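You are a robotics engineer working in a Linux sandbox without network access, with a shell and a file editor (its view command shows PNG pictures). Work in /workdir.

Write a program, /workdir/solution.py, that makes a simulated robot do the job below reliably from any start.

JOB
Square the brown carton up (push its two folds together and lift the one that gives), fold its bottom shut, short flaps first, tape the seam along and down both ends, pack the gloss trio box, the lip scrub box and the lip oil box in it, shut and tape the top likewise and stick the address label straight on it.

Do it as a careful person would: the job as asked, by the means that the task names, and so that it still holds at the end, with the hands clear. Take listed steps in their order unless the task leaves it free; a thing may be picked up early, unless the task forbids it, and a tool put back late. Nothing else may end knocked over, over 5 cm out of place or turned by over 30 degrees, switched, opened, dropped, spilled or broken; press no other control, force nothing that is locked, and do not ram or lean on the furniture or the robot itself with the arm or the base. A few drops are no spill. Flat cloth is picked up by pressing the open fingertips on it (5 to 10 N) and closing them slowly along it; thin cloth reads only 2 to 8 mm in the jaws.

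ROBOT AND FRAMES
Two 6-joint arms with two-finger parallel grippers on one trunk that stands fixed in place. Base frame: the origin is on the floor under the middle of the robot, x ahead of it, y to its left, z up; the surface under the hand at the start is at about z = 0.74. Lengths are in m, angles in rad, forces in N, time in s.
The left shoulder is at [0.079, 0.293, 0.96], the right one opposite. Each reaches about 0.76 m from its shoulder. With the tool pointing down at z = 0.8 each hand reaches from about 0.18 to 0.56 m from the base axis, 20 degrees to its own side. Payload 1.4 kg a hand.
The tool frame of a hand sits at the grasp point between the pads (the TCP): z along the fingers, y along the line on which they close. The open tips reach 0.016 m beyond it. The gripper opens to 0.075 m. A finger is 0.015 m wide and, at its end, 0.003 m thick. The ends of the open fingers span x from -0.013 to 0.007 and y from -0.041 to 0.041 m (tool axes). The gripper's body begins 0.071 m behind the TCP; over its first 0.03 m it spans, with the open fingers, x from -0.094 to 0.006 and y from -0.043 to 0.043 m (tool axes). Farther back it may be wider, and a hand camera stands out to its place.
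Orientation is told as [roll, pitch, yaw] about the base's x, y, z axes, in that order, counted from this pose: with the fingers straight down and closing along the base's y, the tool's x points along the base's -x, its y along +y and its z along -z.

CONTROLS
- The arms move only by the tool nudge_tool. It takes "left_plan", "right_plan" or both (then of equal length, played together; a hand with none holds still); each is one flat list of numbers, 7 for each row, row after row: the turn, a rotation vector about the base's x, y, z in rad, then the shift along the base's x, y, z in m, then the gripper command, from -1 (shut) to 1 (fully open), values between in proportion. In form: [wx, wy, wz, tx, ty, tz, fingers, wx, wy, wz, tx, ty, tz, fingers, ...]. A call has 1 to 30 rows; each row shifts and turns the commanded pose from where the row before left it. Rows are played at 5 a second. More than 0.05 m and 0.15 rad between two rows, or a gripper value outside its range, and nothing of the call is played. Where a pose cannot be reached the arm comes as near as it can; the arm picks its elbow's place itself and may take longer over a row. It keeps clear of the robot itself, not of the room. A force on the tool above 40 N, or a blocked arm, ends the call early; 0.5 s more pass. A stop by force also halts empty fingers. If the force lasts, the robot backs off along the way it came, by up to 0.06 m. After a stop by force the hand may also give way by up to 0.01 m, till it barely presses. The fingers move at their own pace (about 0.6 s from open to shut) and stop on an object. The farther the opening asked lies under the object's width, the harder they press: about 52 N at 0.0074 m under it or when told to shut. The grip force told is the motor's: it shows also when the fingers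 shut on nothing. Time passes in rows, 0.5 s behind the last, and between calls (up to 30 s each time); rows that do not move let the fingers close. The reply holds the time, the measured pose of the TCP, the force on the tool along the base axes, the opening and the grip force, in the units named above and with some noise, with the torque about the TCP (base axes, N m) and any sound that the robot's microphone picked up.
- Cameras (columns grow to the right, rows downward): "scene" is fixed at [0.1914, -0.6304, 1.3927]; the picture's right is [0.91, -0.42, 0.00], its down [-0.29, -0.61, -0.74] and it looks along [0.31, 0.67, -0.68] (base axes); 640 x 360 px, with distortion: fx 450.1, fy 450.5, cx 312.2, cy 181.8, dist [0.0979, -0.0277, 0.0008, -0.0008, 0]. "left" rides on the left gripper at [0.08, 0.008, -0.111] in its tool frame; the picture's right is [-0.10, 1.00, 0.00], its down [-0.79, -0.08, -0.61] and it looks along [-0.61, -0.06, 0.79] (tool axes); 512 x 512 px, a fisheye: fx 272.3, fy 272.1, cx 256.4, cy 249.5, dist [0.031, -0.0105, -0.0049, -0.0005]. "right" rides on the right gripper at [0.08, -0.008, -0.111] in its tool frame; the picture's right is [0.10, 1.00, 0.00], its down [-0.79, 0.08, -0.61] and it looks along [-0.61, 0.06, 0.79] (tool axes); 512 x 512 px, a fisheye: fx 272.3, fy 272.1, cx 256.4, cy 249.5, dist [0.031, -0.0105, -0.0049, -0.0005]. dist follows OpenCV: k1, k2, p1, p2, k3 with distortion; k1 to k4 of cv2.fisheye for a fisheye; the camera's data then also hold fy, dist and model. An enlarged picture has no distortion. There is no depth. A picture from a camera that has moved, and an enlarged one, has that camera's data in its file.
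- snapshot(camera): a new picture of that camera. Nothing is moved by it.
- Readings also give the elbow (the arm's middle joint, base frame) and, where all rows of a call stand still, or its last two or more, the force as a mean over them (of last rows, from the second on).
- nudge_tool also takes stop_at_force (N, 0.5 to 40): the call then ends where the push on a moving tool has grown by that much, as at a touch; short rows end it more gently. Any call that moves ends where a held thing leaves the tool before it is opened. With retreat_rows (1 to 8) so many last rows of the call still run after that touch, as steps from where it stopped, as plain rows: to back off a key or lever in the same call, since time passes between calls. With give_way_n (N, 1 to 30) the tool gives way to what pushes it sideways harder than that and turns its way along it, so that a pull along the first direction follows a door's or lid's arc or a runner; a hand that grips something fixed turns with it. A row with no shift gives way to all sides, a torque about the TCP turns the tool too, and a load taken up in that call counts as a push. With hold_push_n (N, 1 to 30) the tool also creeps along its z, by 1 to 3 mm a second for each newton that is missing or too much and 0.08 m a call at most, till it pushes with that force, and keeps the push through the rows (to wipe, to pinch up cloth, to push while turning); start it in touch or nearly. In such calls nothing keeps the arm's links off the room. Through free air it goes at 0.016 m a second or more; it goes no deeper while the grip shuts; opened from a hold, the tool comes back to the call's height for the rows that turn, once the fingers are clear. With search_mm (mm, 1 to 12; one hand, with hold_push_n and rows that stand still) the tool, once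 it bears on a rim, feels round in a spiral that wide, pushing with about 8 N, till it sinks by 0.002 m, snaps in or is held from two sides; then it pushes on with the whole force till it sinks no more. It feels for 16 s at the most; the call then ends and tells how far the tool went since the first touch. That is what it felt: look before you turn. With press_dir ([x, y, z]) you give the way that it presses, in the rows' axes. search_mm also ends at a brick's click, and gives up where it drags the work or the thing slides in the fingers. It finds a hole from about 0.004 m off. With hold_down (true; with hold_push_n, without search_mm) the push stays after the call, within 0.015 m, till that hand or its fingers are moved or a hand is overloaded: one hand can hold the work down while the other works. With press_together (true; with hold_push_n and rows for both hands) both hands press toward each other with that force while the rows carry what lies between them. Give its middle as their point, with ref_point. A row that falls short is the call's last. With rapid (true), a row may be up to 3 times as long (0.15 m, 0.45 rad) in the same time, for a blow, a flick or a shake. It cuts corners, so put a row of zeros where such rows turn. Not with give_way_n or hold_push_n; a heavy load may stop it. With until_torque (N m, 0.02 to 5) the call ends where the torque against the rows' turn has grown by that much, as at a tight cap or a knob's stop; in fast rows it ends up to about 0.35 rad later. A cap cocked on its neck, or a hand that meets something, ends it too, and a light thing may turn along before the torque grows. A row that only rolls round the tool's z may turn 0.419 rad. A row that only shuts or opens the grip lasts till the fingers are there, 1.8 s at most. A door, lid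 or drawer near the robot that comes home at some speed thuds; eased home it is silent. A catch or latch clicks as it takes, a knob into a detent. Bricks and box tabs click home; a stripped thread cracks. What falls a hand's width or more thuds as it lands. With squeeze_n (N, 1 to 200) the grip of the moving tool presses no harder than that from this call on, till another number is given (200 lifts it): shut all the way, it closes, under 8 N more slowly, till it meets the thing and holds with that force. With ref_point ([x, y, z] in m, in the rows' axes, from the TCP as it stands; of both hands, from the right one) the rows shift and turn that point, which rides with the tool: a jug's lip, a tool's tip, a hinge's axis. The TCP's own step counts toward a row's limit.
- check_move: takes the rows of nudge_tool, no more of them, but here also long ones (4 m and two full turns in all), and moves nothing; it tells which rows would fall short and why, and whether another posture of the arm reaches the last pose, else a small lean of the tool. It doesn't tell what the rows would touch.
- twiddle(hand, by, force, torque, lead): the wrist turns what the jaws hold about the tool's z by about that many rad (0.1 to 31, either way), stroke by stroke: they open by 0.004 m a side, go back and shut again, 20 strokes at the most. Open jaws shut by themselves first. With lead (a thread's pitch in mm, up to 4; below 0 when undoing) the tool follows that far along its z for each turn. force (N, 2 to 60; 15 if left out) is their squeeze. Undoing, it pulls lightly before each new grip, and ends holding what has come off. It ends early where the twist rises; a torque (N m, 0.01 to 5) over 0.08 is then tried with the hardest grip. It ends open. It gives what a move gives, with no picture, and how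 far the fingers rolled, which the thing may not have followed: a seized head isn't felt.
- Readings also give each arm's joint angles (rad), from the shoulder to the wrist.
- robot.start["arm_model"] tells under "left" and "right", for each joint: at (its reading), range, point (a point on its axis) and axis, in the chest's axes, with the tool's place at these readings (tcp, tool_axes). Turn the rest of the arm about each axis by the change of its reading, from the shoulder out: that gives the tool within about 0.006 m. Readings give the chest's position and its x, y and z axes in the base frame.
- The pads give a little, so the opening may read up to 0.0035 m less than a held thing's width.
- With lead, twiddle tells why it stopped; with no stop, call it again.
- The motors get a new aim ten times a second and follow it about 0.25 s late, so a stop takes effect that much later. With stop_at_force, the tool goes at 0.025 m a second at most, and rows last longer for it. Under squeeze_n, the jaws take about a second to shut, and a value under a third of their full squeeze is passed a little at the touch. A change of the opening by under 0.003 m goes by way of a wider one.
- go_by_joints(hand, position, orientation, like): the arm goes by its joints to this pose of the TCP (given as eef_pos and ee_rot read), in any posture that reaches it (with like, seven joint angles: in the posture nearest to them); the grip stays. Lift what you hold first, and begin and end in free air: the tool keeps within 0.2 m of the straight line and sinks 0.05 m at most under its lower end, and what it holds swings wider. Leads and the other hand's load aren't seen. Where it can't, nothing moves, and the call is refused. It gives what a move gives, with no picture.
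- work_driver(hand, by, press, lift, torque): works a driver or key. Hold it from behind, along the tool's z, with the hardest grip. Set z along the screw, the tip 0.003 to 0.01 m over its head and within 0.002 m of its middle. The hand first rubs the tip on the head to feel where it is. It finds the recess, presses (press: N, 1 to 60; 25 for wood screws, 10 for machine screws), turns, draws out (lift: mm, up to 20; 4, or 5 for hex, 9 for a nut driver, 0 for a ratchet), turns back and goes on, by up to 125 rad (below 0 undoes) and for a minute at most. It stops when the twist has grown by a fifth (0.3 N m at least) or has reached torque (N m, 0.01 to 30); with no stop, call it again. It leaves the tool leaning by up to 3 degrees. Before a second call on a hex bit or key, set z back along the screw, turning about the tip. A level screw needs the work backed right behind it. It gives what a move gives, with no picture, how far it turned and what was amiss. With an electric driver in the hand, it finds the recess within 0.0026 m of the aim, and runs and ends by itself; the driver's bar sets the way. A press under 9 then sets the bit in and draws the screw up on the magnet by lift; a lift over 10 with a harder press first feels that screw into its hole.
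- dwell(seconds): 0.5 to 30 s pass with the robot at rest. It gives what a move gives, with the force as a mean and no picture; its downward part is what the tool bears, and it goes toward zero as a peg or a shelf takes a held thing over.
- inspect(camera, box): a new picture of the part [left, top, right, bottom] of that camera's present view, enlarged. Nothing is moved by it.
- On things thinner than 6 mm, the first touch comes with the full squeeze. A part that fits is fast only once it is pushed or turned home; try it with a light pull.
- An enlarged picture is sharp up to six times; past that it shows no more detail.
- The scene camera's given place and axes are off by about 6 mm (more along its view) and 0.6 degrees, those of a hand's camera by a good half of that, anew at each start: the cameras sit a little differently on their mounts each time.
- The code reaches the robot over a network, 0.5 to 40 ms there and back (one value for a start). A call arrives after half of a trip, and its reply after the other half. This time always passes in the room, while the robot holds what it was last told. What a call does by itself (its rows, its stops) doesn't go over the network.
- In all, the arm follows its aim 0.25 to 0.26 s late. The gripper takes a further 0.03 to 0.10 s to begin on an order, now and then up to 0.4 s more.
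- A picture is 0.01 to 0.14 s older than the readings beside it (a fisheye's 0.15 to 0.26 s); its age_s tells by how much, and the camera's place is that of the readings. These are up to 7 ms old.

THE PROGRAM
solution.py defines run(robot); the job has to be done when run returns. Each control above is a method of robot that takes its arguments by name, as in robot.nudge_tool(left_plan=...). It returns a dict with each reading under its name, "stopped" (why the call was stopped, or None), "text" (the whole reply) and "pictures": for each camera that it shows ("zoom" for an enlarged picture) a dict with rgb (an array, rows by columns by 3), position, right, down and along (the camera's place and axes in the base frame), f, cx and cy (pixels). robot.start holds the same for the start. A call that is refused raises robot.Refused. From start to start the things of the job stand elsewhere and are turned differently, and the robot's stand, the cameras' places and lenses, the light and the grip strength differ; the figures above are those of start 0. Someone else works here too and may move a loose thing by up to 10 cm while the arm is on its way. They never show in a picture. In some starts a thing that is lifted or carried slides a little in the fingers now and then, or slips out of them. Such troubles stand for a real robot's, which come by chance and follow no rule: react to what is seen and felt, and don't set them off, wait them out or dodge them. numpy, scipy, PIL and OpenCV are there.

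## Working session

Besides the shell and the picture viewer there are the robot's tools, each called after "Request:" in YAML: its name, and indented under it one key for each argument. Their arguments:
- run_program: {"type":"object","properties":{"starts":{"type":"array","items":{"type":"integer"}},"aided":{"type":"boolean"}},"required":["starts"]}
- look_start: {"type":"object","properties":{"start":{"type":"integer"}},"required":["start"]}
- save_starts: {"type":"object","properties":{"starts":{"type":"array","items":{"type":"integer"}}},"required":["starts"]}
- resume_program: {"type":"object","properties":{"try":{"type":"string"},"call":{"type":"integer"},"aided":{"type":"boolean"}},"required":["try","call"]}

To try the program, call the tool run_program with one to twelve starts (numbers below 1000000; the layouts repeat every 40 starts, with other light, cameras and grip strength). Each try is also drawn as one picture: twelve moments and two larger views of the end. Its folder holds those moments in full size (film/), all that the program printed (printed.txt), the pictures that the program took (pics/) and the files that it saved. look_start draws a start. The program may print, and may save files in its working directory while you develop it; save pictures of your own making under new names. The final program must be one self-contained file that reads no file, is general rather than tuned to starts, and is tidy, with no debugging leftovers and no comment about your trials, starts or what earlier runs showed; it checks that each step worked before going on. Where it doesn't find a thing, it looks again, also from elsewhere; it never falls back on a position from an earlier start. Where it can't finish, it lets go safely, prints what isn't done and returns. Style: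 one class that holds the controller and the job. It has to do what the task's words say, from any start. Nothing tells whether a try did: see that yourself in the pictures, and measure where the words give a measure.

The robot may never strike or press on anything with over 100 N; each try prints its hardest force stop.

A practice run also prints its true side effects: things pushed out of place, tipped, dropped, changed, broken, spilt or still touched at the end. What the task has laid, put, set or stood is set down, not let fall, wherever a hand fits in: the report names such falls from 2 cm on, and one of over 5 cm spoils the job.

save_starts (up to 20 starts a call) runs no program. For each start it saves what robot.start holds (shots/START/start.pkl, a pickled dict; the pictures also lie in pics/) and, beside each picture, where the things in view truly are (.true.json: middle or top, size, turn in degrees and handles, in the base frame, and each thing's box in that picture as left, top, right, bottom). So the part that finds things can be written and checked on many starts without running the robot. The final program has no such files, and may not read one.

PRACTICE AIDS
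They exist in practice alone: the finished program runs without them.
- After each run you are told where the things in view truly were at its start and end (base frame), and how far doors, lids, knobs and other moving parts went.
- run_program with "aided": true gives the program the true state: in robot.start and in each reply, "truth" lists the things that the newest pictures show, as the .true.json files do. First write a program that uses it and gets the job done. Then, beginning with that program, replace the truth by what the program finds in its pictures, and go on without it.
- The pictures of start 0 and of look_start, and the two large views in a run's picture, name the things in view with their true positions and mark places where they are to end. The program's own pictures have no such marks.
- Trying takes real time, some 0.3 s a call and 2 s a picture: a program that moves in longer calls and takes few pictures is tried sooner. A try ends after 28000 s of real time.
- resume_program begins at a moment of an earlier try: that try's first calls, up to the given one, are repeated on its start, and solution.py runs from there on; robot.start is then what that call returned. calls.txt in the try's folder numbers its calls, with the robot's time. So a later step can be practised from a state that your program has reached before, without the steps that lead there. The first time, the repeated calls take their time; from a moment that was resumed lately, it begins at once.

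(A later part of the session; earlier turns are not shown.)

```bash
cd /workdir; cat src/a_base.py src/ba_vision.py
```

```text
"""Squares up a flat carton, shuts and tapes its bottom, packs three boxes, shuts and tapes its top and labels it.

Lengths are in m. Angles are in degrees, except joint angles and rotation vectors, which are in rad.
"""
import re
from collections import namedtuple
from contextlib import suppress
from functools import cache, partial, reduce
from itertools import product

import cv2
import numpy as np
from scipy.ndimage import gaussian_filter1d, maximum_filter1d
from scipy.spatial.transform import Rotation

EX, EY, EZ = np.eye(3)
DEG = np.pi / 180
HANDS = ('left', 'right')
OTHER = {'left': 'right', 'right': 'left'}
TABLE = .74


class Trouble(Exception):
    """A step did not go as it should."""


# ---------------------------------------------------------------- geometry

Box = namedtuple('Box', 'c R half')


def vec(*values):
    return np.array(values, float)


def dot(a, b):
    return np.einsum('...i,...i', a, b)


def length(v):
    return np.sqrt(dot(v, v))


def unit(v):
    return v / (length(v)[..., None] + 1e-12)


def cos(angle):
    return np.cos(angle * DEG)


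def sin(angle):
    return np.sin(angle * DEG)


def mix(a, b, angle):
    """The direction a, turned by the angle toward the direction b, which is square to it."""
    return a * cos(angle) + b * sin(angle)


def heading(angle):
    return mix(EX, EY, angle)


def yaw_of(v):
    return np.arctan2(v[1], v[0]) / DEG


def wrap(angle, period=360):
    return (angle + period / 2) % period - period / 2


def turn(rotation_vector):
    return cv2.Rodrigues(np.asarray(rotation_vector, float))[0]


def turn_of(R):
    return Rotation.from_matrix(R).as_rotvec()


def yawed(angle):
    return turn(EZ * angle * DEG)


def frame_zx(z, x):
    z = unit(z)
    x = unit(x - z * (x @ z))
    return np.c_[x, np.cross(z, x), z]


def frame_zy(z, y):
    return frame_zx(z, np.cross(y, z))


def at_height(p, z):
    return vec(p[0], p[1], z)


def box_gap(box, points):
    d = np.abs((points - box.c) @ box.R) - box.half
    return length(np.maximum(d, 0)) + np.minimum(reduce(np.maximum, d.T).T, 0)


def corners(box):
    return box.c + (box.half * list(product((-1, 1), repeat=3))) @ box.R.T


def ball_gap(a, b):
    return (length(a[0][..., :, None, :] - b[0][..., None, :, :]) - a[1][:, None] - b[1]).min((-1, -2))


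# ---------------------------------------------------------------- the arms

# Where an arm's first joint lies, and the axes of its mount.
Arm = namedtuple('Arm', 'root R')
ARMS = {'left': Arm(vec(.06, .3, .96), np.eye(3)), 'right': Arm(vec(.06, -.3, .96), np.eye(3))}
SHOULDER, UPPER_ARM, FOREARM, WRIST, HAND, HAND_OFFSET, ELBOW_BEND = .02, .264, .2523, .0739, .1664, .044, 13.76 * DEG
LIMITS = np.array([[-140, 140], [-88, 118], [14, 175], [-88, 88], [2, 178], [-118, 118]]) * DEG
STIFFNESS = vec(80, 80, 80, 10, 10, 10)
FRICTION = vec(.45, 1.25, .9, 1, .85, .85) * DEG
TIP = vec(0, 0, .016)
LENS = vec(.08, 0, -.111)
FINGER_BALLS = np.array([[0, .002, .011, .005], [-.005, .003, -.003, .008], [-.002, .005, -.02, .008],
                         [-.022, .005, -.022, .009], [-.006, .01, -.042, .012], [-.024, .01, -.042, .012],
                         [-.045, .01, -.045, .012]])
PALM_BALLS = np.array([[x, y, -.072, .018] for x in (-.079, -.044, -.009) for y in (-.028, 0, .028)]
                      + [[-.044, 0, z, .032] for z in (-.11, -.14, -.17)]
                      + [[.035, 0, -.11, .02], [.085, 0, -.12, .024]])
FINGER_ENDS = [0, 1, 2, 3, 7, 8, 9, 10]

# A waypoint: pose of the TCP, grip command, and the force that the tool is to exert at its point `at`.
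Way = namedtuple('Way', 'p R grip force at', defaults=(None, None, None, None, TIP))
# A joint target: angles, the side on which each joint's friction lies, the wrench to exert, grip command.
Target = namedtuple('Target', 'q side wrench grip')
# What a hand holds: its name, where it lay, the grasp in its frame, the balls that cover it in the tool's frame, its weight.
Load = namedtuple('Load', 'name origin grasp balls weight')


def forward(arm, q):
    """Position and axes of the TCP, and a point on and the direction of each joint's axis."""
    q1, q2, q3, q4, q5, q6 = np.moveaxis(np.asarray(q, float), -1, 0)[..., None]
    ahead, left, high = arm.R.T
    out, side = np.cos(q1) * ahead + np.sin(q1) * left, np.cos(q1) * left - np.sin(q1) * ahead

    def lean(angle):
        return np.cos(angle) * high + np.sin(angle) * out

    shoulder = arm.root + SHOULDER * out
    elbow = shoulder + UPPER_ARM * lean(q2)
    wrist = elbow + FOREARM * lean(q2 + q3 - ELBOW_BEND)
    link, up = lean(q2 + q3 + q4), lean(q2 + q3 + q4 - np.pi / 2)
    knuckle = wrist + WRIST * link
    z, across = link * np.sin(q5) + side * np.cos(q5), side * np.sin(q5) - link * np.cos(q5)
    x, y = across * np.sin(q6) - up * np.cos(q6), across * np.cos(q6) + up * np.sin(q6)
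    return (knuckle + HAND * z + HAND_OFFSET * x, np.stack([x, y, z], -1),
            np.stack([arm.root + 0 * out, shoulder, elbow, wrist, knuckle, knuckle], -2),
            np.stack([high + 0 * out, side, side, side, -up, z], -2))


def inverse(arm, p, R):
    """Joint angles for a pose, and their least distance from a limit (below 0: out of reach)."""
    x, y, z = np.moveaxis(arm.R.T @ R, -1, 0)
    knuckle = (p - arm.root) @ arm.R - HAND * z - HAND_OFFSET * x
    q1 = np.arctan2(knuckle[..., 1], knuckle[..., 0])
    c, s = np.cos(q1)[..., None], np.sin(q1)[..., None]
    out, side = c * EX + s * EY, c * EY - s * EX
    link = np.arctan2(-z[..., 2], dot(z, out)) + np.pi / 2
    r, t = dot(knuckle, out) - SHOULDER - WRIST * np.sin(link), knuckle[..., 2] - WRIST * np.cos(link)
    stretch = (r * r + t * t - UPPER_ARM ** 2 - FOREARM ** 2) / (2 * UPPER_ARM * FOREARM)
    bend = np.arccos(np.clip(stretch, -1, 1))
    q2 = np.arctan2(r, t) - np.arctan2(FOREARM * np.sin(bend), UPPER_ARM + FOREARM * np.cos(bend))
    q3 = bend + ELBOW_BEND
    up = np.sin(link)[..., None] * EZ - np.cos(link)[..., None] * out
    q = np.stack([q1, q2, q3, link - q2 - q3, np.arccos(np.clip(dot(z, side), -1, 1)),
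                  np.arctan2(dot(y, up), -dot(x, up))], -1)
    return q, np.minimum(q - LIMITS[:, 0], LIMITS[:, 1] - q).min(-1) - np.maximum(stretch - 1, 0)


def jacobian(arm, q):
    p, _, points, axes = forward(arm, q)
    return np.vstack([np.cross(axes, p - points).T, axes.T])


def arm_balls(arm, q, grip, held=None):
    """Centres and radii of the balls that cover the hand, the arm and what is held."""
    p, R, points, axes = forward(arm, q)
    finger = FINGER_BALLS + vec(0, .01875 * (grip + 1), 0, 0)
    local = np.vstack([finger, finger * vec(1, -1, 1, 1), PALM_BALLS] + ([] if held is None else [held]))
    t = np.linspace(.2, 1, 5)[:, None]
    centres = [p[..., None, :] + local[:, :3] @ np.swapaxes(R, -1, -2), points[..., 4:5, :] - .06 * axes[..., 4:5, :]]
    centres += [points[..., i:i + 1, :] * (1 - t) + points[..., i + 1:i + 2, :] * t for i in (2, 1)]
    return np.concatenate(centres, -2), np.r_[local[:, 3], .04, [.042] * 5, [.05] * 5]


def opening(width):
    """The grip command that opens the jaws this wide."""
    return min(width / .0375 - 1, 1)


def tip(p, R, grip=None, force=None, at=TIP):
    """The waypoint that puts the tool's point `at` at p."""
    return Way(p - R @ at, R, grip, force, at)


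def poke(p, R, way, force=None):
    """Shut fingers, with the corner of their tip that leads along `way` at p."""
    return tip(p, R, -1, force, TIP + np.clip(3 * way @ R, -1, 1) * vec(.006, .003, 0))


def shifted(way, shift):
    return way._replace(p=way.p + shift)


def fan(z, x, spreads=(12, 24), rolls=range(0, 360, 30)):
    """Tool orientations round the direction z, the nearest first."""
    tilts = [0 * EX] + [heading(way) * spread * DEG for spread in spreads for way in range(0, 360, 45)]
    return [frame_zx(z, x) @ turn(tilt) @ yawed(roll) for tilt in tilts for roll in rolls]


def pace(rows, gentle_end):
    """The fractions of a stretch that are done after each row."""
    done = np.cumsum([1] * int(np.ceil(rows - .999)) + [.6, .3, .1] if gentle_end and rows > 1.5
                     else [1] * int(np.ceil(rows - 1e-6)))
    return done / done[-1]



# ---------------------------------------------------------------- seeing

Camera = namedtuple('Camera', 'p R lens')
# A hand camera's picture (logarithmic colours, nan where the robot hides the scene) and its arm's joint readings.
View = namedtuple('View', 'hand q mount image')
# Points along edges, the stretch that each stands for, the way to the edge's bright side, and its kind.
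Edges = namedtuple('Edges', 'points steps sides kinds')
# Fitted parameters and cameras, the information on both, and for each view how much edge each point lies on.
Fit = namedtuple('Fit', 'x cameras information support')
STEP, LINE, ANY = range(3)
GAZE = frame_zx(vec(-.3, 0, 1), EX)
WOBBLE = np.repeat([.002, .35 * DEG], 3)
ERROR_SPREADS = np.r_[vec(1, 1, 1, 2.5, 2, 2.5) * DEG, .003, .003, .004, [.35 * DEG] * 3, .009, .007, .004, [.7 * DEG] * 3]
# Brightness, red over green and green over blue against the table's wood, and the spread of brightness and hue.
COLOURS = {'wood': (0, 0, 0, .4, .04), 'card': (-.35, .07, .07, .4, .04), 'tape': (-.32, .23, .32, .6, .11),
           'pink': (-.15, .23, -.34, .5, .11), 'green': (-.17, -.33, -.08, .5, .1), 'yellow': (-.15, 0, .42, .5, .12),
           'red': (-.46, .72, -.13, .6, .2), 'white': (.2, -.13, -.22, .35, .07), 'black': (-.9, -.15, -.26, .6, .12)}


def project(camera, points):
    fx, fy, cx, cy, *dist = camera.lens
    x, y, z = np.moveaxis((points - camera.p) @ camera.R, -1, 0)
    r = np.hypot(x, y) + 1e-12
    angle = np.arctan2(r, z)
    scale = angle * np.polyval([*dist[::-1], 1], np.minimum(angle ** 2, 1.5)) / r
    return np.stack([cx + fx * x * scale, cy + fy * y * scale], -1)


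def wobbled(camera, x):
    return camera._replace(p=camera.p + camera.R @ x[:3], R=camera.R @ turn(x[3:]))


def carried(mount, p, R):
    return mount._replace(p=p + R @ mount.p, R=R @ mount.R)


def arm_of(hand, error):
    return Arm(ARMS[hand].root + error[12:15], turn(error[15:]))


def camera_of(view, error):
    """The camera of a view, given the errors of the joints' zeros, of the camera's mount and of the arm's mount."""
    return wobbled(carried(view.mount, *forward(arm_of(view.hand, error), view.q + error[:6])[:2]), error[6:12])


def colours(image, pixels):
    flat = pixels.reshape(len(pixels), -1, 2).astype(np.float32)
    found = cv2.remap(image, flat[..., 0], flat[..., 1], cv2.INTER_LINEAR, borderValue=(np.nan,) * 3)
    return found.reshape(*pixels.shape[:-1], 3)


def tints(values):
    return values @ np.array([[1 / 3, 1, 0], [1 / 3, -1, 1], [1 / 3, 0, -1]], np.float32)


def likeness(tint, colour):
    *mean, light, hue = COLOURS[colour]
    miss = (tint - mean) / (light, hue, hue)
    return np.exp(-dot(miss, miss) / 2)


def gaze_at(target, direction, distance, up):
    """The waypoint from which a hand's camera has the target in the clear part of its picture."""
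    R = frame_zx(direction, up) @ GAZE.T
    return Way(target - unit(direction) * distance - R @ LENS, R, 1)


def blind_spots(mount, grip, size):
    """The pixels that show the hand itself or lie outside the lens."""
    finger = np.array([[.008, -.002, .019], [-.008, -.002, .019], [.008, .006, .019], [.008, -.002, -.07],
                       [-.055, -.002, -.04], [.008, .012, -.03], [.01, .03, -.06], [-.05, .03, -.06]])
    finger = finger + EY * .01875 * (grip + 1)
    body = np.array([[x, y, z] for x in (-.09, .01) for y in (-.048, .048) for z in (-.062, -.09, -.2)])
    rows, columns = np.indices(size)
    mask = (np.hypot(columns - mount.lens[2], rows - mount.lens[3]) > 290).astype(np.uint8)
    for part in (finger, finger * vec(1, -1, 1), body):
        between = np.linspace(part[:, None], part[None], 5).reshape(-1, 3)
        cv2.fillConvexPoly(mask, cv2.convexHull(project(mount, between).astype(np.int32)), 1)
    return mask


def hidden(eye, points, solids):
    """Whether a box stands between the eye and each point."""
    rays, found = points - eye, np.zeros(points.shape[:-1], bool)
    for box in solids:
        start, way, half = (eye - box.c) @ box.R, rays @ box.R + 1e-12, box.half - .0006
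        near, far = (-np.sign(way) * half - start) / way, (np.sign(way) * half - start) / way
        enter, leave = reduce(np.maximum, near.T).T, reduce(np.minimum, far.T).T
        found |= (enter < np.minimum(leave, 1)) & (leave > 0)
    return found


def square_grid(reach, cell):
    steps = np.arange(-reach, reach + 1) * cell
    return np.stack(np.meshgrid(steps, steps, 0, indexing='ij'), -1)[:, :, 0]


def best_match(charts, cell, marks, yaws, allowed):
    """Score, cell and yaw at which the marks, coloured rectangles, stand out best in their charts."""
    best = (-9, 0, 0)
    for yaw in yaws:
        score = allowed - 1.
        for chart, (_, middle, half, framed) in zip(charts, marks):
            around = square_grid(int((length(np.abs(middle[:2]) + half) * 1.1 + .02) / cell), cell) @ yawed(yaw) - middle
            gap = np.maximum(np.abs(around[..., 0]) - half[0], np.abs(around[..., 1]) - half[1])
            inside, band = gap < 0, (gap > 0) & (gap < .012 + .1 * min(half))
            weights = (inside / inside.sum() - framed * band / band.sum()) / len(marks)
            score = score + cv2.filter2D(chart, -1, weights.astype(np.float32), borderType=cv2.BORDER_CONSTANT)
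        best = max(best, (score.max(), score.argmax(), yaw))
    return best


def edge(a, b, side=EZ, kind=ANY, gap=.012):
    count = max(int(length(b - a) / gap + .5 + 1e-6), 1)
    same = np.ones((count, 1))
    return Edges(a + (b - a) * (np.arange(count)[:, None] + .5) / count, same * (b - a) / count, same * side,
                 np.full(count, kind))


def circle(centre, radius, count):
    out = heading(np.linspace(0, 360, count, endpoint=False)[:, None])
    return Edges(centre + out * radius, np.cross(EZ, out) * radius * 4 / count, out, np.full(count, ANY))


def joined(edges):
    return Edges(*map(np.concatenate, zip(*edges)))


def placed(edges, c, R):
    return Edges(c + edges.points @ R.T, edges.steps @ R.T, edges.sides @ R.T, edges.kinds)


def moved(box, c, R):
    return Box(c + R @ box.c, R @ box.R, box.half)


@cache
def block_edges(half, gap):
    axes = np.diag(half)
    return joined([edge(a * axes[i - 1] + b * axes[i - 2] - axes[i], a * axes[i - 1] + b * axes[i - 2] + axes[i], gap=gap)
                   for i in range(3) if half[i] > .004 for a in (-1, 1) for b in (-1, 1)])


def edges_of(boxes, gap=.012):
    return joined([placed(block_edges(tuple(box.half), gap), box.c, box.R) for box in boxes])


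def trace(camera, edges):
    """Where the edges' points lie in the picture, their stretch, and the direction to their bright side."""
    pixels = project(camera, edges.points)
    along = project(camera, edges.points + edges.steps) - pixels
    across = unit(along[:, ::-1] * vec(1, -1))
    flip = dot(project(camera, edges.points + edges.sides * .002) - pixels, across) < 0
    return pixels, along, np.where(flip[:, None], -across, across)


def edge_profiles(image, pixels, along, across, kinds, reach):
    """How much edge there is beside each point, every half pixel, and whether the point is in the picture."""
    offsets = np.arange(-reach - 4, reach + 4.1, .5)[:, None, None]
    spread = np.linspace(-.4, .4, 5)[:, None]
    values = colours(image, pixels[:, None, None] + across[:, None, None] * offsets + along[:, None, None] * spread).mean(2)
    slope = gaussian_filter1d(values, 1.6, 1, order=1, truncate=3) * 4
    valley = gaussian_filter1d(values.mean(2), 2.2, 1, order=2, truncate=3) * 24
    strength = np.choose(kinds[:, None], [slope.mean(2), valley, length(slope) * .7])
    strength = np.maximum(np.nan_to_num(strength[:, 8:-8]), 0)
    return strength / (strength + .1), np.isfinite(values[:, len(offsets) // 2, 0])


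def climb(J, x, profiles, blur, rng):
    """The change of the parameters x, in units of their spread, that puts most edge under the points."""
    middle, rows, best = profiles.shape[1] // 2, np.arange(len(profiles)), np.zeros(len(x))
    covariance = np.linalg.inv(J.T @ J / len(J) / (3 * blur) ** 2 + np.eye(len(x)))
    for b in np.geomspace(blur, max(blur / 4, .5), 6):
        soft = gaussian_filter1d(maximum_filter1d(profiles, int(b * 2) * 2 + 1, 1), b * 1.4, 1)
        soft[:, [0, -1]] = 0
        tries = best + rng.normal(size=(1000, len(x))) @ np.linalg.cholesky(covariance).T
        score = soft[rows, np.clip(np.rint(tries @ J.T * 2).astype(int) + middle, 0, 2 * middle)].mean(1)
        elite = tries[np.argsort(.002 * ((x + tries) ** 2).sum(1) - score)[:40]]
        best = elite[:12].mean(0)
        covariance = (elite - best).T @ (elite - best) / 30 + np.eye(len(x)) * 1e-6
    return best


def snuggle(J, x, profiles):
    """The change of x that puts the points on the nearest edges, its information, and how much edge they have."""
    offsets, rows = (np.arange(profiles.shape[1]) - profiles.shape[1] // 2) / 2, np.arange(len(profiles))
    peak = (profiles * np.exp(-offsets ** 2 / 18))[:, 1:-1].argmax(1) + 1
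    before, top, after = (profiles[rows, peak + k] for k in (-1, 0, 1))
    miss = offsets[peak] + .25 * np.clip((after - before) / (2 * top - before - after + 1e-6), -1, 1)
    change = np.zeros(len(x))
    for _ in range(6):
        weight = top / (1 + ((miss - J @ change) / .8) ** 2)
        information = J.T @ (J * weight[:, None])
        change = np.linalg.solve(information + np.eye(len(x)), J.T @ (weight * miss) - x)
    return change, information, weight


def cut_out(image, wood, names):
    """The picture with an even bright ground in place of all that has none of these colours."""
    tint = tints(cv2.blur(image, (3, 3))) - wood
    mask = np.clip(3 * sum(likeness(tint, name) for name in names) - .6, 0, 1).astype(np.float32)
    mask = cv2.morphologyEx(np.nan_to_num(mask), cv2.MORPH_CLOSE, np.ones((7, 7)))[..., None]
    return mask * image + (1 - mask) * np.float32(wood[0] + .2)


def fit_edges(images, cameras, model, spreads, reach, rng, wobble):
    """Fits model(x, eye), which gives edges and the solids that may hide them, and the cameras to the pictures.

    Each picture comes whole, for the fine fit, and cut out, for the search.
    """
    count, scale = len(spreads), np.r_[spreads, np.tile(wobble, len(cameras))]

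    def scene(x, i):
        x = x * scale
        return wobbled(cameras[i], x[count + 6 * i:][:6]), *model(x[:count], cameras[i].p)

    x = np.zeros(len(scale))
    for reach, blur in ((reach, reach / 8), (12, 1.8), (4, 0), (3, 0)):
        parts = []
        for i, image in enumerate(images):
            camera, edges, solids = scene(x, i)
            pixels, along, across = trace(camera, edges)
            profiles, seen = edge_profiles(image[blur > 0], pixels, along, across, edges.kinds, reach)
            J = np.zeros((len(pixels), len(x)))
            for k in [*range(count), *range(count + 6 * i, count + 6 * i + 6)]:
                nudged = scene(x + np.eye(len(x))[k] * .01, i)
                J[:, k] = dot(project(nudged[0], nudged[1].points) - pixels, across) * 100
            parts.append((J, profiles, seen & ~hidden(camera.p, edges.points, solids)))
        J, profiles, seen = map(np.concatenate, zip(*parts))
        J, profiles, support = J[seen], profiles[seen], np.full(len(seen), np.nan)
        if len(J) < 10:
            return Fit(x[:count], cameras, None, np.zeros(1))
        if blur:
            x = x + climb(J, x, profiles, blur, rng)
        else:
            change, information, support[seen] = snuggle(J, x, profiles)
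            x = x + change
    return Fit((x * scale)[:count], [scene(x, i)[0] for i in range(len(cameras))],
               information / np.outer(scale, scale), support)
```

```bash
cd /workdir; cat src/bb_things.py src/c_move.py
```

```text
# ---------------------------------------------------------------- the things

# Half the size of a thing that stands on the table, its colours, its coloured rectangles, the turns at which it is sought,
# and a function that gives its edges and solids for an eye; all in its own frame.
Thing = namedtuple('Thing', 'half colours marks turns shape')
# A level rectangle of one colour; a framed one has another colour all round it.
Mark = namedtuple('Mark', 'colour middle half framed', defaults=(True,))


def block(centre, half):
    return Box(vec(*centre), np.eye(3), vec(*half))


def flat_shape(eye):
    """Edges and creases of the flat carton; x runs from the fold under its upper short wall to the other fold."""
    def at(x, y):
        return vec(x, y, min((x + .19) / .16, 1) * .0056)

    edges = [edge(at(.19, -.048), at(.19, .048), EX, STEP), edge(at(-.03, -.045), at(-.03, .045), EX, LINE)]
    for k in (1, -1):
        edges += [edge(at(.188, k * .052), at(.188, k * .128), EX, STEP),
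                  edge(at(-.187, k * .0465), at(-.033, k * .0465), EY, LINE),
                  edge(at(-.027, k * .05), at(.187, k * .05), EY, LINE),
                  edge(at(-.03, k * .055), at(-.03, k * .125), EX, LINE)]
        facing = (eye[1] * k - .13) / eye[2]
        if facing < 0:
            edges += [edge(at(-.027, k * .13), at(.187, k * .13), EY * k, STEP),
                      edge(at(-.187, k * .1265), at(-.033, k * .1265), EY * k, STEP)]
        else:
            edges += [edge(vec(-.187, k * .13, -.007), vec(.027, k * .13, -.007), EY * k, STEP)]
        if facing > .3:
            edges += [edge(at(-.027, k * .13), at(.187, k * .13), -EY * k, STEP)]
    height = -.007 * (eye[0] < -.19)
    return joined(edges + [edge(vec(-.189, -.125, height), vec(-.189, .125, height), -EX, STEP)]), []


def plain_box(colour, *half):
    box = block((0, 0, 0), half)
    return Thing(box.half, [colour], [Mark(colour, (0, 0, z), half[:2]) for z in (half[2], -half[2])],
                 np.arange(-90, 90, 9) * (.5 if half[0] == half[1] else 1), lambda eye: (edges_of([box], .007), [box]))


ROLLER, ROLL, GUN_WEIGHT = vec(.141, -.05, 0), vec(.036, .009, 0), 4.5
HANDLE = block((-.0915, -.017, 0), (.0615, .0105, .017))
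GUN_EDGES = joined([circle(ROLL + EZ * .024, .053, 40), circle(ROLL + EZ * .025, .038, 32),
                    circle(ROLL + EZ * .029, .015, 12), circle(ROLLER + EZ * .025, .012, 12), edges_of([HANDLE], .009)])
GUN_BALLS = np.array([[x, -.017, 0, .019] for x in (-.14, -.11, -.08, -.05)]
                     + [[*(ROLL + heading(a) * .026), .032] for a in range(0, 360, 60)]
                     + [[x, y, z, .012] for x, y in ((.141, -.05), (.118, -.034), (.1, -.02)) for z in (-.018, .018)])
LABEL = block((0, -.026, .0375), (.038, .057, .0002))
FEEDER = block((0, .004, 0), (.06, .055, .037))
BOXES = ('gloss trio box', 'lip scrub box', 'lip oil box')
THINGS = {
    'flat carton': Thing(vec(.19, .13, .007), ['card'], [Mark('card', (0, 0, 0), (.19, .13))], range(-88, 90, 4), flat_shape),
    'gloss trio box': plain_box('pink', .0525, .025, .013),
    'lip oil box': plain_box('yellow', .0475, .016, .016),
    'lip scrub box': plain_box('green', .026, .026, .02),
    'tape gun': Thing(vec(.154, .063, .029), ['red', 'tape', 'black'],
                      [Mark('red', (.036, .009, .026), (.034, .034)), Mark('red', (-.09, -.017, .015), (.06, .012))],
                      range(-180, 180, 6), lambda eye: (GUN_EDGES, [HANDLE, block(ROLL, (.04, .04, .022))])),
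    'label feeder': Thing(vec(.06, .085, .038), ['white', 'black'],
                          [Mark('white', LABEL.c, LABEL.half[:2]), Mark('black', (0, .045, .037), (.055, .011), False)]
                          + [Mark('black', (x, 0, .037), (.009, .05), False) for x in (-.05, .05)],
                          range(-90, 90, 6), lambda eye: (edges_of([LABEL, FEEDER], .009), [LABEL, FEEDER])),
    'label': plain_box('white', .057, .038, .0002),
    'table': Thing(vec(.36, .6, 0), [], [Mark('wood', (0, 0, 0), (.36, .6), False)], range(-60, 60, 2), None),
    'leaflet': Thing(vec(.21, .03, 0), [], [Mark('white', (0, .03, 0), (.21, .03)), Mark('wood', (0, -.015, 0), (.21, .015), False)],
                     range(-21, 22, 3), None)}

# The set-up carton: the middle of its walls; its axes, along its long walls, across them and along the tube; how far
# it is off square; and the angles of the two short and the two long flaps, at the upper and at the lower end.
Carton = namedtuple('Carton', 'c R skew flaps')
BOARD, FLAP, TOP = .0035, .08, .0535
# The angles of an end's flaps at the stages of shutting it.
STAGES = OPEN, *_ = (0, 0, 0, 0), (50, 50, 0, 0), (86, 86, 0, 0), (88, 88, 52, 52), (90, 90, 90, 90)


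def panels(carton):
    """The carton's walls and flaps, by name."""
    (u, f, w), found = carton.R.T, {}
    across, square = mix(f, u, carton.skew), mix(u, -f, carton.skew)
    for i, (middle, inward) in enumerate(((u * .11, -square), (u * -.11, square), (across * .08, -f), (across * -.08, f))):
        kind, width, height = ('short', .08, .0465) if i < 2 else ('long', .11, .05)
        side = np.cross(w, inward)
        found[f'carton wall {i}'] = Box(carton.c + middle - inward * BOARD / 2, np.stack([inward, side, w], 1),
                                        vec(BOARD / 2, width + .002, height))
        for end, out, angle in zip(('upper', 'lower'), (w, -w), carton.flaps[:, i]):
            along, face = mix(out, inward, angle), mix(inward, -out, angle)
            found[f'carton {end} {kind} flap {i}'] = Box(
                carton.c + middle + out * height + along * FLAP / 2 - face * BOARD / 2,
                np.stack([face, side, along], 1), vec(BOARD / 2, width - .002, FLAP / 2))
    return found


def settled(carton):
    """The carton, set down on the table."""
    lowest = min(box.c[2] - np.abs(box.R[2]) @ box.half for box in panels(carton).values())
    return carton._replace(c=carton.c + EZ * (TABLE - lowest))


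def lying(flat, skew):
    """The tube that the flat carton makes when its lower wall stays in place."""
    u, w, _ = flat.R.T
    return settled(Carton(flat.c - u * .08 * (1 + sin(skew)), np.c_[u, -EZ, w], skew, np.zeros((2, 4))))


def faced_up(carton):
    """A standing carton with the end that is on top as its upper end and its long axis pointing to the right."""
    c, R, skew, flaps = carton
    if R[2, 2] < -.5:
        R, skew, flaps = R * vec(1, -1, -1), -skew, flaps[::-1, [0, 1, 3, 2]]
    if R[2, 2] > .5 and R[:, 0] @ heading(-60) < 0:
        R, flaps = R * vec(-1, -1, 1), flaps[:, [1, 0, 3, 2]]
    return Carton(c, R, skew, flaps)


def on(box, grasp, lift=0, force=None):
    """The waypoint for a grasp that is given in the frame of the box."""
    return Way(box.c + box.R @ grasp.p + EZ * lift, box.R @ grasp.R, grasp.grip, force)


def between(a, b, share):
    """The box that is part of the way from a to b."""
    return Box(a.c + (b.c - a.c) * share, turn(turn_of(b.R @ a.R.T) * share) @ a.R, a.half)


def apart(a, b):
    """How far the farthest corner of a box lies from where it was."""
    return length(corners(a) - corners(b)).max()


def finger_on(h, box, hold, lift=0, force=None):
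    """Shut fingers on a point of the box, leaning away from their arm's root and rolled as the hold tells."""
    point, lean, roll = hold
    p = box.c + box.R @ point
    out = unit(at_height(p - ARMS[h].root, 0))
    return poke(p + EZ * lift, frame_zx(mix(-EZ, out, lean), -out) @ yawed(roll), -EZ, force)


def holds_at(points):
    return [(point, lean, roll) for point in points for lean in (10, 25, 38, 48, -12, -28) for roll in (0, 45, -45, 90, -90)]


def balls_of(name):
    """The balls that cover a thing that is carried, in its own frame."""
    return GUN_BALLS if name == 'tape gun' else np.c_[corners(block((0, 0, 0), THINGS[name].half - .008)), [.008] * 8]


def symmetries(name):
    """The turns that leave a small box as it was."""
    return range(0, 360, 90 if THINGS[name].half[0] == THINGS[name].half[1] else 180)


def grasps_on(name, leans):
    """The ways to take a small box across its width, in its own frame."""
    half = THINGS[name].half
    return [Way(EZ * max(.024 - half[2], half[2] - .004), frame_zy(mix(-EZ, heading(yaw), lean), heading(yaw + 90)), 1)
            for lean in leans for yaw in symmetries(name)]


def gun_grasps(side):
    """The ways to take the gun's handle: with the hand's camera toward the nose (-1) or away from it (1)."""
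    return [Way(vec(-.045, -.017, -.004), frame_zy(mix(-EZ, EX, lean), EY * side), .6)
            for lean in ((15, 20, 10) if side < 0 else (0, 10, 20, 30, -10, 40))]


# Balls that cover the flat carton, and these with the room that squaring it up takes.
FLAT_BALLS = np.array([[x, y, 0, .06] for x in np.linspace(-.15, .15, 5) for y in (-.09, 0, .09)])
SQUARING_BALLS = np.vstack([FLAT_BALLS, [[-.22, y, 0, .07] for y in (-.07, .07)], [[-.28, .045, .04, .07], [.2, 0, 0, .07]]])
ACROSS, ASLANT = -90, -32
# Where a kind of work is best done: a place or that of other work, the carton's yaw, balls that cover the room that it takes,
# the least distance from the table's edge, and the greatest from the left arm's root.
Work = namedtuple('Work', 'wish yaw balls margin reach')
WORK = {'squaring': Work((.41, -.14), ACROSS, SQUARING_BALLS, .11, 1),
        'short flaps': Work((.39, -.01), ACROSS, np.array([[0, 0, 0, .17]]), .095, 1),
        'long flaps': Work((.42, -.04), ASLANT, np.array([[0, 0, 0, .19]]), .13, 1),
        'packing': Work('short flaps', ACROSS, np.array([[x, y, 0, .06] for x in (-.075, .075) for y in (-.045, .045)]), .085, .445)}
# Where the left hand works most easily.
HANDY = vec(.35, .26, TABLE)
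# The leans of the hand that packs a box, and of the hand that only moves it.
UPRIGHT = (0, 4, -4)
LEANING = UPRIGHT + (15, -15, 25, -25, 35, -35, 45, -45)
# Where each box lies in the carton: across it, and over its floor.
STOWAGE = {'gloss trio box': (-.028, 0), 'lip scrub box': (-.034, .026), 'lip oil box': (.034, 0)}
# Azimuth and pitch of the pictures that give the overview.
GLANCES = {'left': ((-40, 3), (-45, 44), (0, 14), (-10, 44)), 'right': ((-35, 8), (-25, 42), (20, 34), (45, 5))}
FURTHER_GLANCES = {'left': ((-70, 25), (-25, 25), (15, 0)), 'right': ((-5, 15), (50, 25), (75, 0))}


class Packer:
    """The controller and the job."""

    def __init__(self, robot):
        self.robot, self.reading = robot, robot.start
        self.rng = np.random.default_rng(0)
        self.error = {h: np.zeros(18) for h in HANDS}
        self.arm = dict(ARMS)
        self.wood = {h: np.zeros(3) for h in HANDS}
        self.bias = {h: np.zeros(6) for h in HANDS}
        self.held = {h: None for h in HANDS}
        self.sent, self.target, self.mount = {}, {}, {}
        for h in HANDS:
            self.take_over(h, opening(self.reading[h + '_grip_width']))
        self.room = {'table': Box(vec(.6, 0, TABLE - .1), np.eye(3), vec(1, 2, .1)),
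                     'trunk': Box(vec(-.025, 0, .86), np.eye(3), vec(.197, .425, .025)),
                     'mast': Box(vec(-.1, 0, 1.3), np.eye(3), vec(.08, .08, .5))}
        self.table_top = self.carton = self.gun_home = self.zone = None
        self.spots, self.heard = {}, ''

    # ------------------------------------------------------------ moving

    def read_pose(self, h):
        R = Rotation.from_euler('xyz', self.reading[h + '_ee_rot']).as_matrix() * vec(-1, 1, -1)
        return np.array(self.reading[h + '_eef_pos']), R

    def joints(self, h):
        return inverse(ARMS[h], *self.read_pose(h))[0] + self.error[h][:6]

    def pose(self, h):
        return Way(*forward(self.arm[h], self.joints(h))[:2])

    def wanted(self, h):
        return Way(*forward(self.arm[h], self.target[h].q)[:2])

    def lag(self, h, at=TIP):
        """How far the tool's point `at` has still to go to where it is wanted."""
        wanted, pose = self.wanted(h), self.pose(h)
        return wanted.p + wanted.R @ at - pose.p - pose.R @ at

    def width(self, h):
        return self.reading[h + '_grip_width']

    def take_over(self, h, grip):
        """Goes on from where the arm stands."""
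        self.sent[h] = self.read_pose(h)
        self.target[h] = Target(self.joints(h), np.zeros(6), np.zeros(6), grip)
        self.bias[h] = np.zeros(6)

    def wait(self, seconds):
        self.reading = self.robot.dwell(seconds=seconds)

    def command_for(self, h, target):
        """The pose to send so that the soft joints come to rest at the target and exert its wrench."""
        wrench, held = target.wrench, self.held[h]
        if held:
            wrench = wrench + held.weight * np.r_[EZ, np.cross(forward(self.arm[h], target.q)[1] @ held.balls[:, :3].mean(0), EZ)]
        q = (target.q - self.error[h][:6] + self.bias[h] + FRICTION * target.side
             + jacobian(self.arm[h], target.q).T @ wrench / STIFFNESS)
        return forward(ARMS[h], np.clip(q, LIMITS[:, 0] + .005, LIMITS[:, 1] - .005))[:2]

    def trim(self, h, free=(), at=TIP):
        """Makes up for what the joints trail by, but not for a trail of the point `at` along the directions `free`."""
        target = self.target[h]
        error = target.q - self.joints(h)
        if len(free):
            J = jacobian(self.arm[h], target.q)
            N = np.array(free) @ (J[:3] + np.cross(J[3:].T, self.wanted(h).R @ at).T)
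            error = error - (N / STIFFNESS).T @ np.linalg.solve((N / STIFFNESS) @ N.T, N @ error)
        most = vec(4, 4, 4, 12, 12, 12) * DEG
        self.bias[h] = np.clip(self.bias[h] + .7 * error, -most, most)
        self.target[h] = target._replace(side=np.clip(target.side + error / (.4 * DEG), -1, 1))

    @staticmethod
    def next_target(before, q, wrench, grip):
        return Target(q, np.clip(before.side + (q - before.q) / (.15 * DEG), -1, 1), wrench, grip)

    def play(self, targets):
        """Sends a list of joint targets, one for each moving hand in each row."""
        rows, sent = [], {h: self.sent[h] for h in targets[0]}
        for target in targets:
            step = {}
            for h in sent:
                p, R = self.command_for(h, target[h])
                step[h] = np.r_[turn_of(R @ sent[h][1].T), p - sent[h][0]]
            n = int(max(max(length(x[:3]) / .149, length(x[3:]) / .0495) for x in step.values())) + 1
            for _ in range(n):
                sent = {h: (sent[h][0] + x[3:] / n, turn(x[:3] / n) @ sent[h][1]) for h, x in step.items()}
                rows.append(({h: [*map(float, x / n), float(target[h].grip)] for h, x in step.items()}, sent, target))
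        for i in range(0, len(rows), 30):
            part = rows[i:i + 30]
            self.reading = self.robot.nudge_tool(**{h + '_plan': [x for row in part for x in row[0][h]] for h in sent})
            self.sent.update(part[-1][1])
            self.target.update(part[-1][2])
            self.heard += ''.join(re.findall('heard: .*', self.reading['text']))
            if self.reading['stopped'] or 'out of reach' in self.reading['text']:
                for h in sent:
                    self.take_over(h, self.target[h].grip)
                raise Trouble(f"a move was stopped ({self.reading['stopped'] or 'out of reach'})")

    def move(self, paths, speed=.1, spin=.6, rest=1):
        """Moves the hands together along straight lines through their waypoints."""
        paths = {h: path if isinstance(path, list) else [path] for h, path in paths.items()}
        now, targets, count = {h: self.target[h] for h in paths}, [], max(map(len, paths.values()))
        for i in range(count):
            stretches, rows = {}, 1
            for h, path in paths.items():
                way, (p0, R0) = path[min(i, len(path) - 1)], forward(self.arm[h], now[h].q)[:2]
                p, R = p0 if way.p is None else way.p, R0 if way.R is None else way.R
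                force = np.zeros(3) if way.force is None else way.force
                start, rotation = p0 + R0 @ way.at, turn_of(R @ R0.T)
                shift, change = p + R @ way.at - start, np.r_[force, np.cross(R @ way.at, force)] - now[h].wrench
                stretches[h] = way, start, shift, R0, rotation, now[h], change
                rows = max(rows, 5 * length(shift) / speed, 5 * length(rotation) / spin, length(change[:3]) / 4)
            for t in pace(rows, i == count - 1):
                for h, (way, start, shift, R0, rotation, first, change) in stretches.items():
                    R = turn(rotation * t) @ R0
                    q, margin = inverse(self.arm[h], start + shift * t - R @ way.at, R)
                    if margin < -4 * DEG:
                        raise Trouble(f'the {h} arm cannot reach a place on its way')
                    grip = first.grip if way.grip is None else way.grip
                    now[h] = self.next_target(now[h], q, first.wrench + change * t, grip)
                targets.append(dict(now))
        self.play(targets + targets[-1:] * rest)

    def jaws(self, h, grip):
        self.play([{h: self.target[h]._replace(grip=grip)}] * 5)

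    def balls(self, h, q=None, grip=None):
        target = self.target[h]
        return arm_balls(self.arm[h], target.q if q is None else q, target.grip if grip is None else grip,
                         self.held[h] and self.held[h].balls)

    def clearance(self, h, q, grip=None, ignore=(), touching=False):
        """Least distance of the arm in the postures q from the room and the other arm."""
        centres, radii = self.balls(h, q, grip)
        if touching:
            radii[FINGER_ENDS] = -1
        joints, t = forward(self.arm[h], q)[2], np.linspace(0, 1, 5)[:, None]
        boxes = [box for name, box in self.room.items() if not name.startswith(ignore)]
        gaps = [(box_gap(box, centres) - radii).min(-1) for box in boxes]
        gaps.append(ball_gap((centres[..., :-11, :], radii[:-11]), (joints[..., 1:2, :] * (1 - t) + joints[..., 2:3, :] * t, t[:, 0] * 0 + .052)))
        gaps.append(dot(joints[..., 4, :] - self.arm[h].root, heading(q[..., :1] / DEG)) - .08)
        if 'arm' not in ignore:
            gaps.append(ball_gap((centres, radii), self.balls(OTHER[h])) - .01)
        return np.min(gaps, 0)

    def postures(self, h, paths):
        return inverse(self.arm[h], np.array([[way.p for way in path] for path in paths]),
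                       np.array([[way.R for way in path] for path in paths]))

    def rate(self, h, paths, ignore=(), room=.015):
        """For each path: 1 where it keeps well off the joints' limits and the room, below 0 where it does not."""
        q, margin = self.postures(h, paths)
        score = np.minimum(margin.min(1) / (20 * DEG), 1)
        score[np.abs(np.diff(q, axis=1)).max((1, 2), initial=0) > 2.2] = -1
        some = score > 0
        if some.any():
            gap = self.clearance(h, q[some], paths[0][0].grip, ignore, True).min(1)
            score[some] = np.minimum(score[some], gap / room)
        return score

    def best_of(self, h, options, path_of, ignore=(), room=.015):
        """The best rating of an option's path, earlier options being preferred, and that option."""
        score = self.rate(h, [path_of(option) for option in options], ignore, room) - np.linspace(0, .3, len(options))
        return score.max(), options[score.argmax()]

    def choose(self, h, options, path_of, ignore=(), room=.015):
        score, option = self.best_of(h, options, path_of, ignore, room)
        if score < -.45:
            raise Trouble(f'the {h} hand finds no room for its work')
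        return option

    def rate_pair(self, options, path_of, ignore=(), room=.015):
        """The best rating of two paths that the hands follow together, and each hand's option for it."""
        kept, scores, balls = [], [], []
        for h in HANDS:
            paths = [path_of(h, option) for option in options[h]]
            score = self.rate(h, paths, ignore + ('arm',), room) - np.linspace(0, .3, len(paths))
            best = np.argsort(-score)[:30]
            kept.append([options[h][i] for i in best])
            scores.append(score[best])
            balls.append(self.balls(h, self.postures(h, [paths[i] for i in best])[0], paths[0][0].grip))
        gaps = np.array([ball_gap((centres, balls[0][1]), balls[1]).min(-1) for centres in balls[0][0]])
        worst = np.minimum(np.minimum.outer(*scores), gaps / .025)
        i, j = np.unravel_index(np.argmax(worst + .1 * np.add.outer(*scores)), worst.shape)
        return worst[i, j], {'left': kept[0][i], 'right': kept[1][j]}

    def choose_pair(self, options, path_of, ignore=(), room=.015):
        score, chosen = self.rate_pair(options, path_of, ignore, room)
        if score < -.4:
            raise Trouble('the two hands find no room for their work')
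        return chosen

    def route(self, h, goal, grip):
        """The postures by which the arm gets to the goal and keeps off everything."""
        start, t = self.target[h].q, np.linspace(0, 1, 16)[:, None]
        ends = self.clearance(h, np.array([start, goal]), grip)

        def cost(*via):
            legs = list(zip((start, *via), (*via, goal)))
            q = np.concatenate([a + (b - a) * t for a, b in legs])
            p = forward(self.arm[h], q)[0]
            need = np.minimum(ends[0] + .3 * length(p - p[0]), ends[1] + .3 * length(p - p[-1])) - .003
            lack = (np.minimum(need, .03) - self.clearance(h, q, grip)).max()
            return max(lack, 0), sum(np.abs(b - a).max() for a, b in legs)

        best, best_via = cost(), []
        for i in range(600):
            if best[0] == 0 and (i == 0 or i > 50):
                break
            if len(best_via) and i % 2:
                around, spread = best_via, .3
            else:
                shares = vec(.5) if i % 4 else vec(.1, .9)
                around, spread = start + (goal - start) * shares[:, None] + vec(0, -.15, -.1, 0, 0, 0), 1
            via = around + spread * vec(.3, .35, .35, .35, .3, .15) * self.rng.normal(size=around.shape)
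            via = np.clip(via, LIMITS[:, 0] + .25, LIMITS[:, 1] - .25)
            tried = cost(*via)
            if tried < best:
                best, best_via = tried, via
        if best[0] > .015:
            raise Trouble(f'the {h} arm finds no free way')
        return [*best_via, goal]

    def go(self, h, way, spin=.9):
        """Takes the hand through free air to the waypoint."""
        goal, margin = inverse(self.arm[h], way.p, way.R)
        if margin < -2 * DEG:
            raise Trouble(f'the {h} arm cannot reach its place')
        now, targets = self.target[h], []
        grip = now.grip if way.grip is None or self.held[h] else way.grip
        self.bias[h] = np.zeros(6)
        for q in self.route(h, goal, max(grip, now.grip)):
            q0 = now.q
            rows = max(5 * (np.abs(q - q0) * vec(1, 1, 1, .8, .8, .7)).max() / spin,
                       length(forward(self.arm[h], q)[0] - forward(self.arm[h], q0)[0]) / (.06 * spin), 1)
            for t in pace(rows, q is goal):
                now = self.next_target(now, q0 + (q - q0) * t, np.zeros(6), grip)
                targets.append({h: now})
        self.play(targets + targets[-1:])
```

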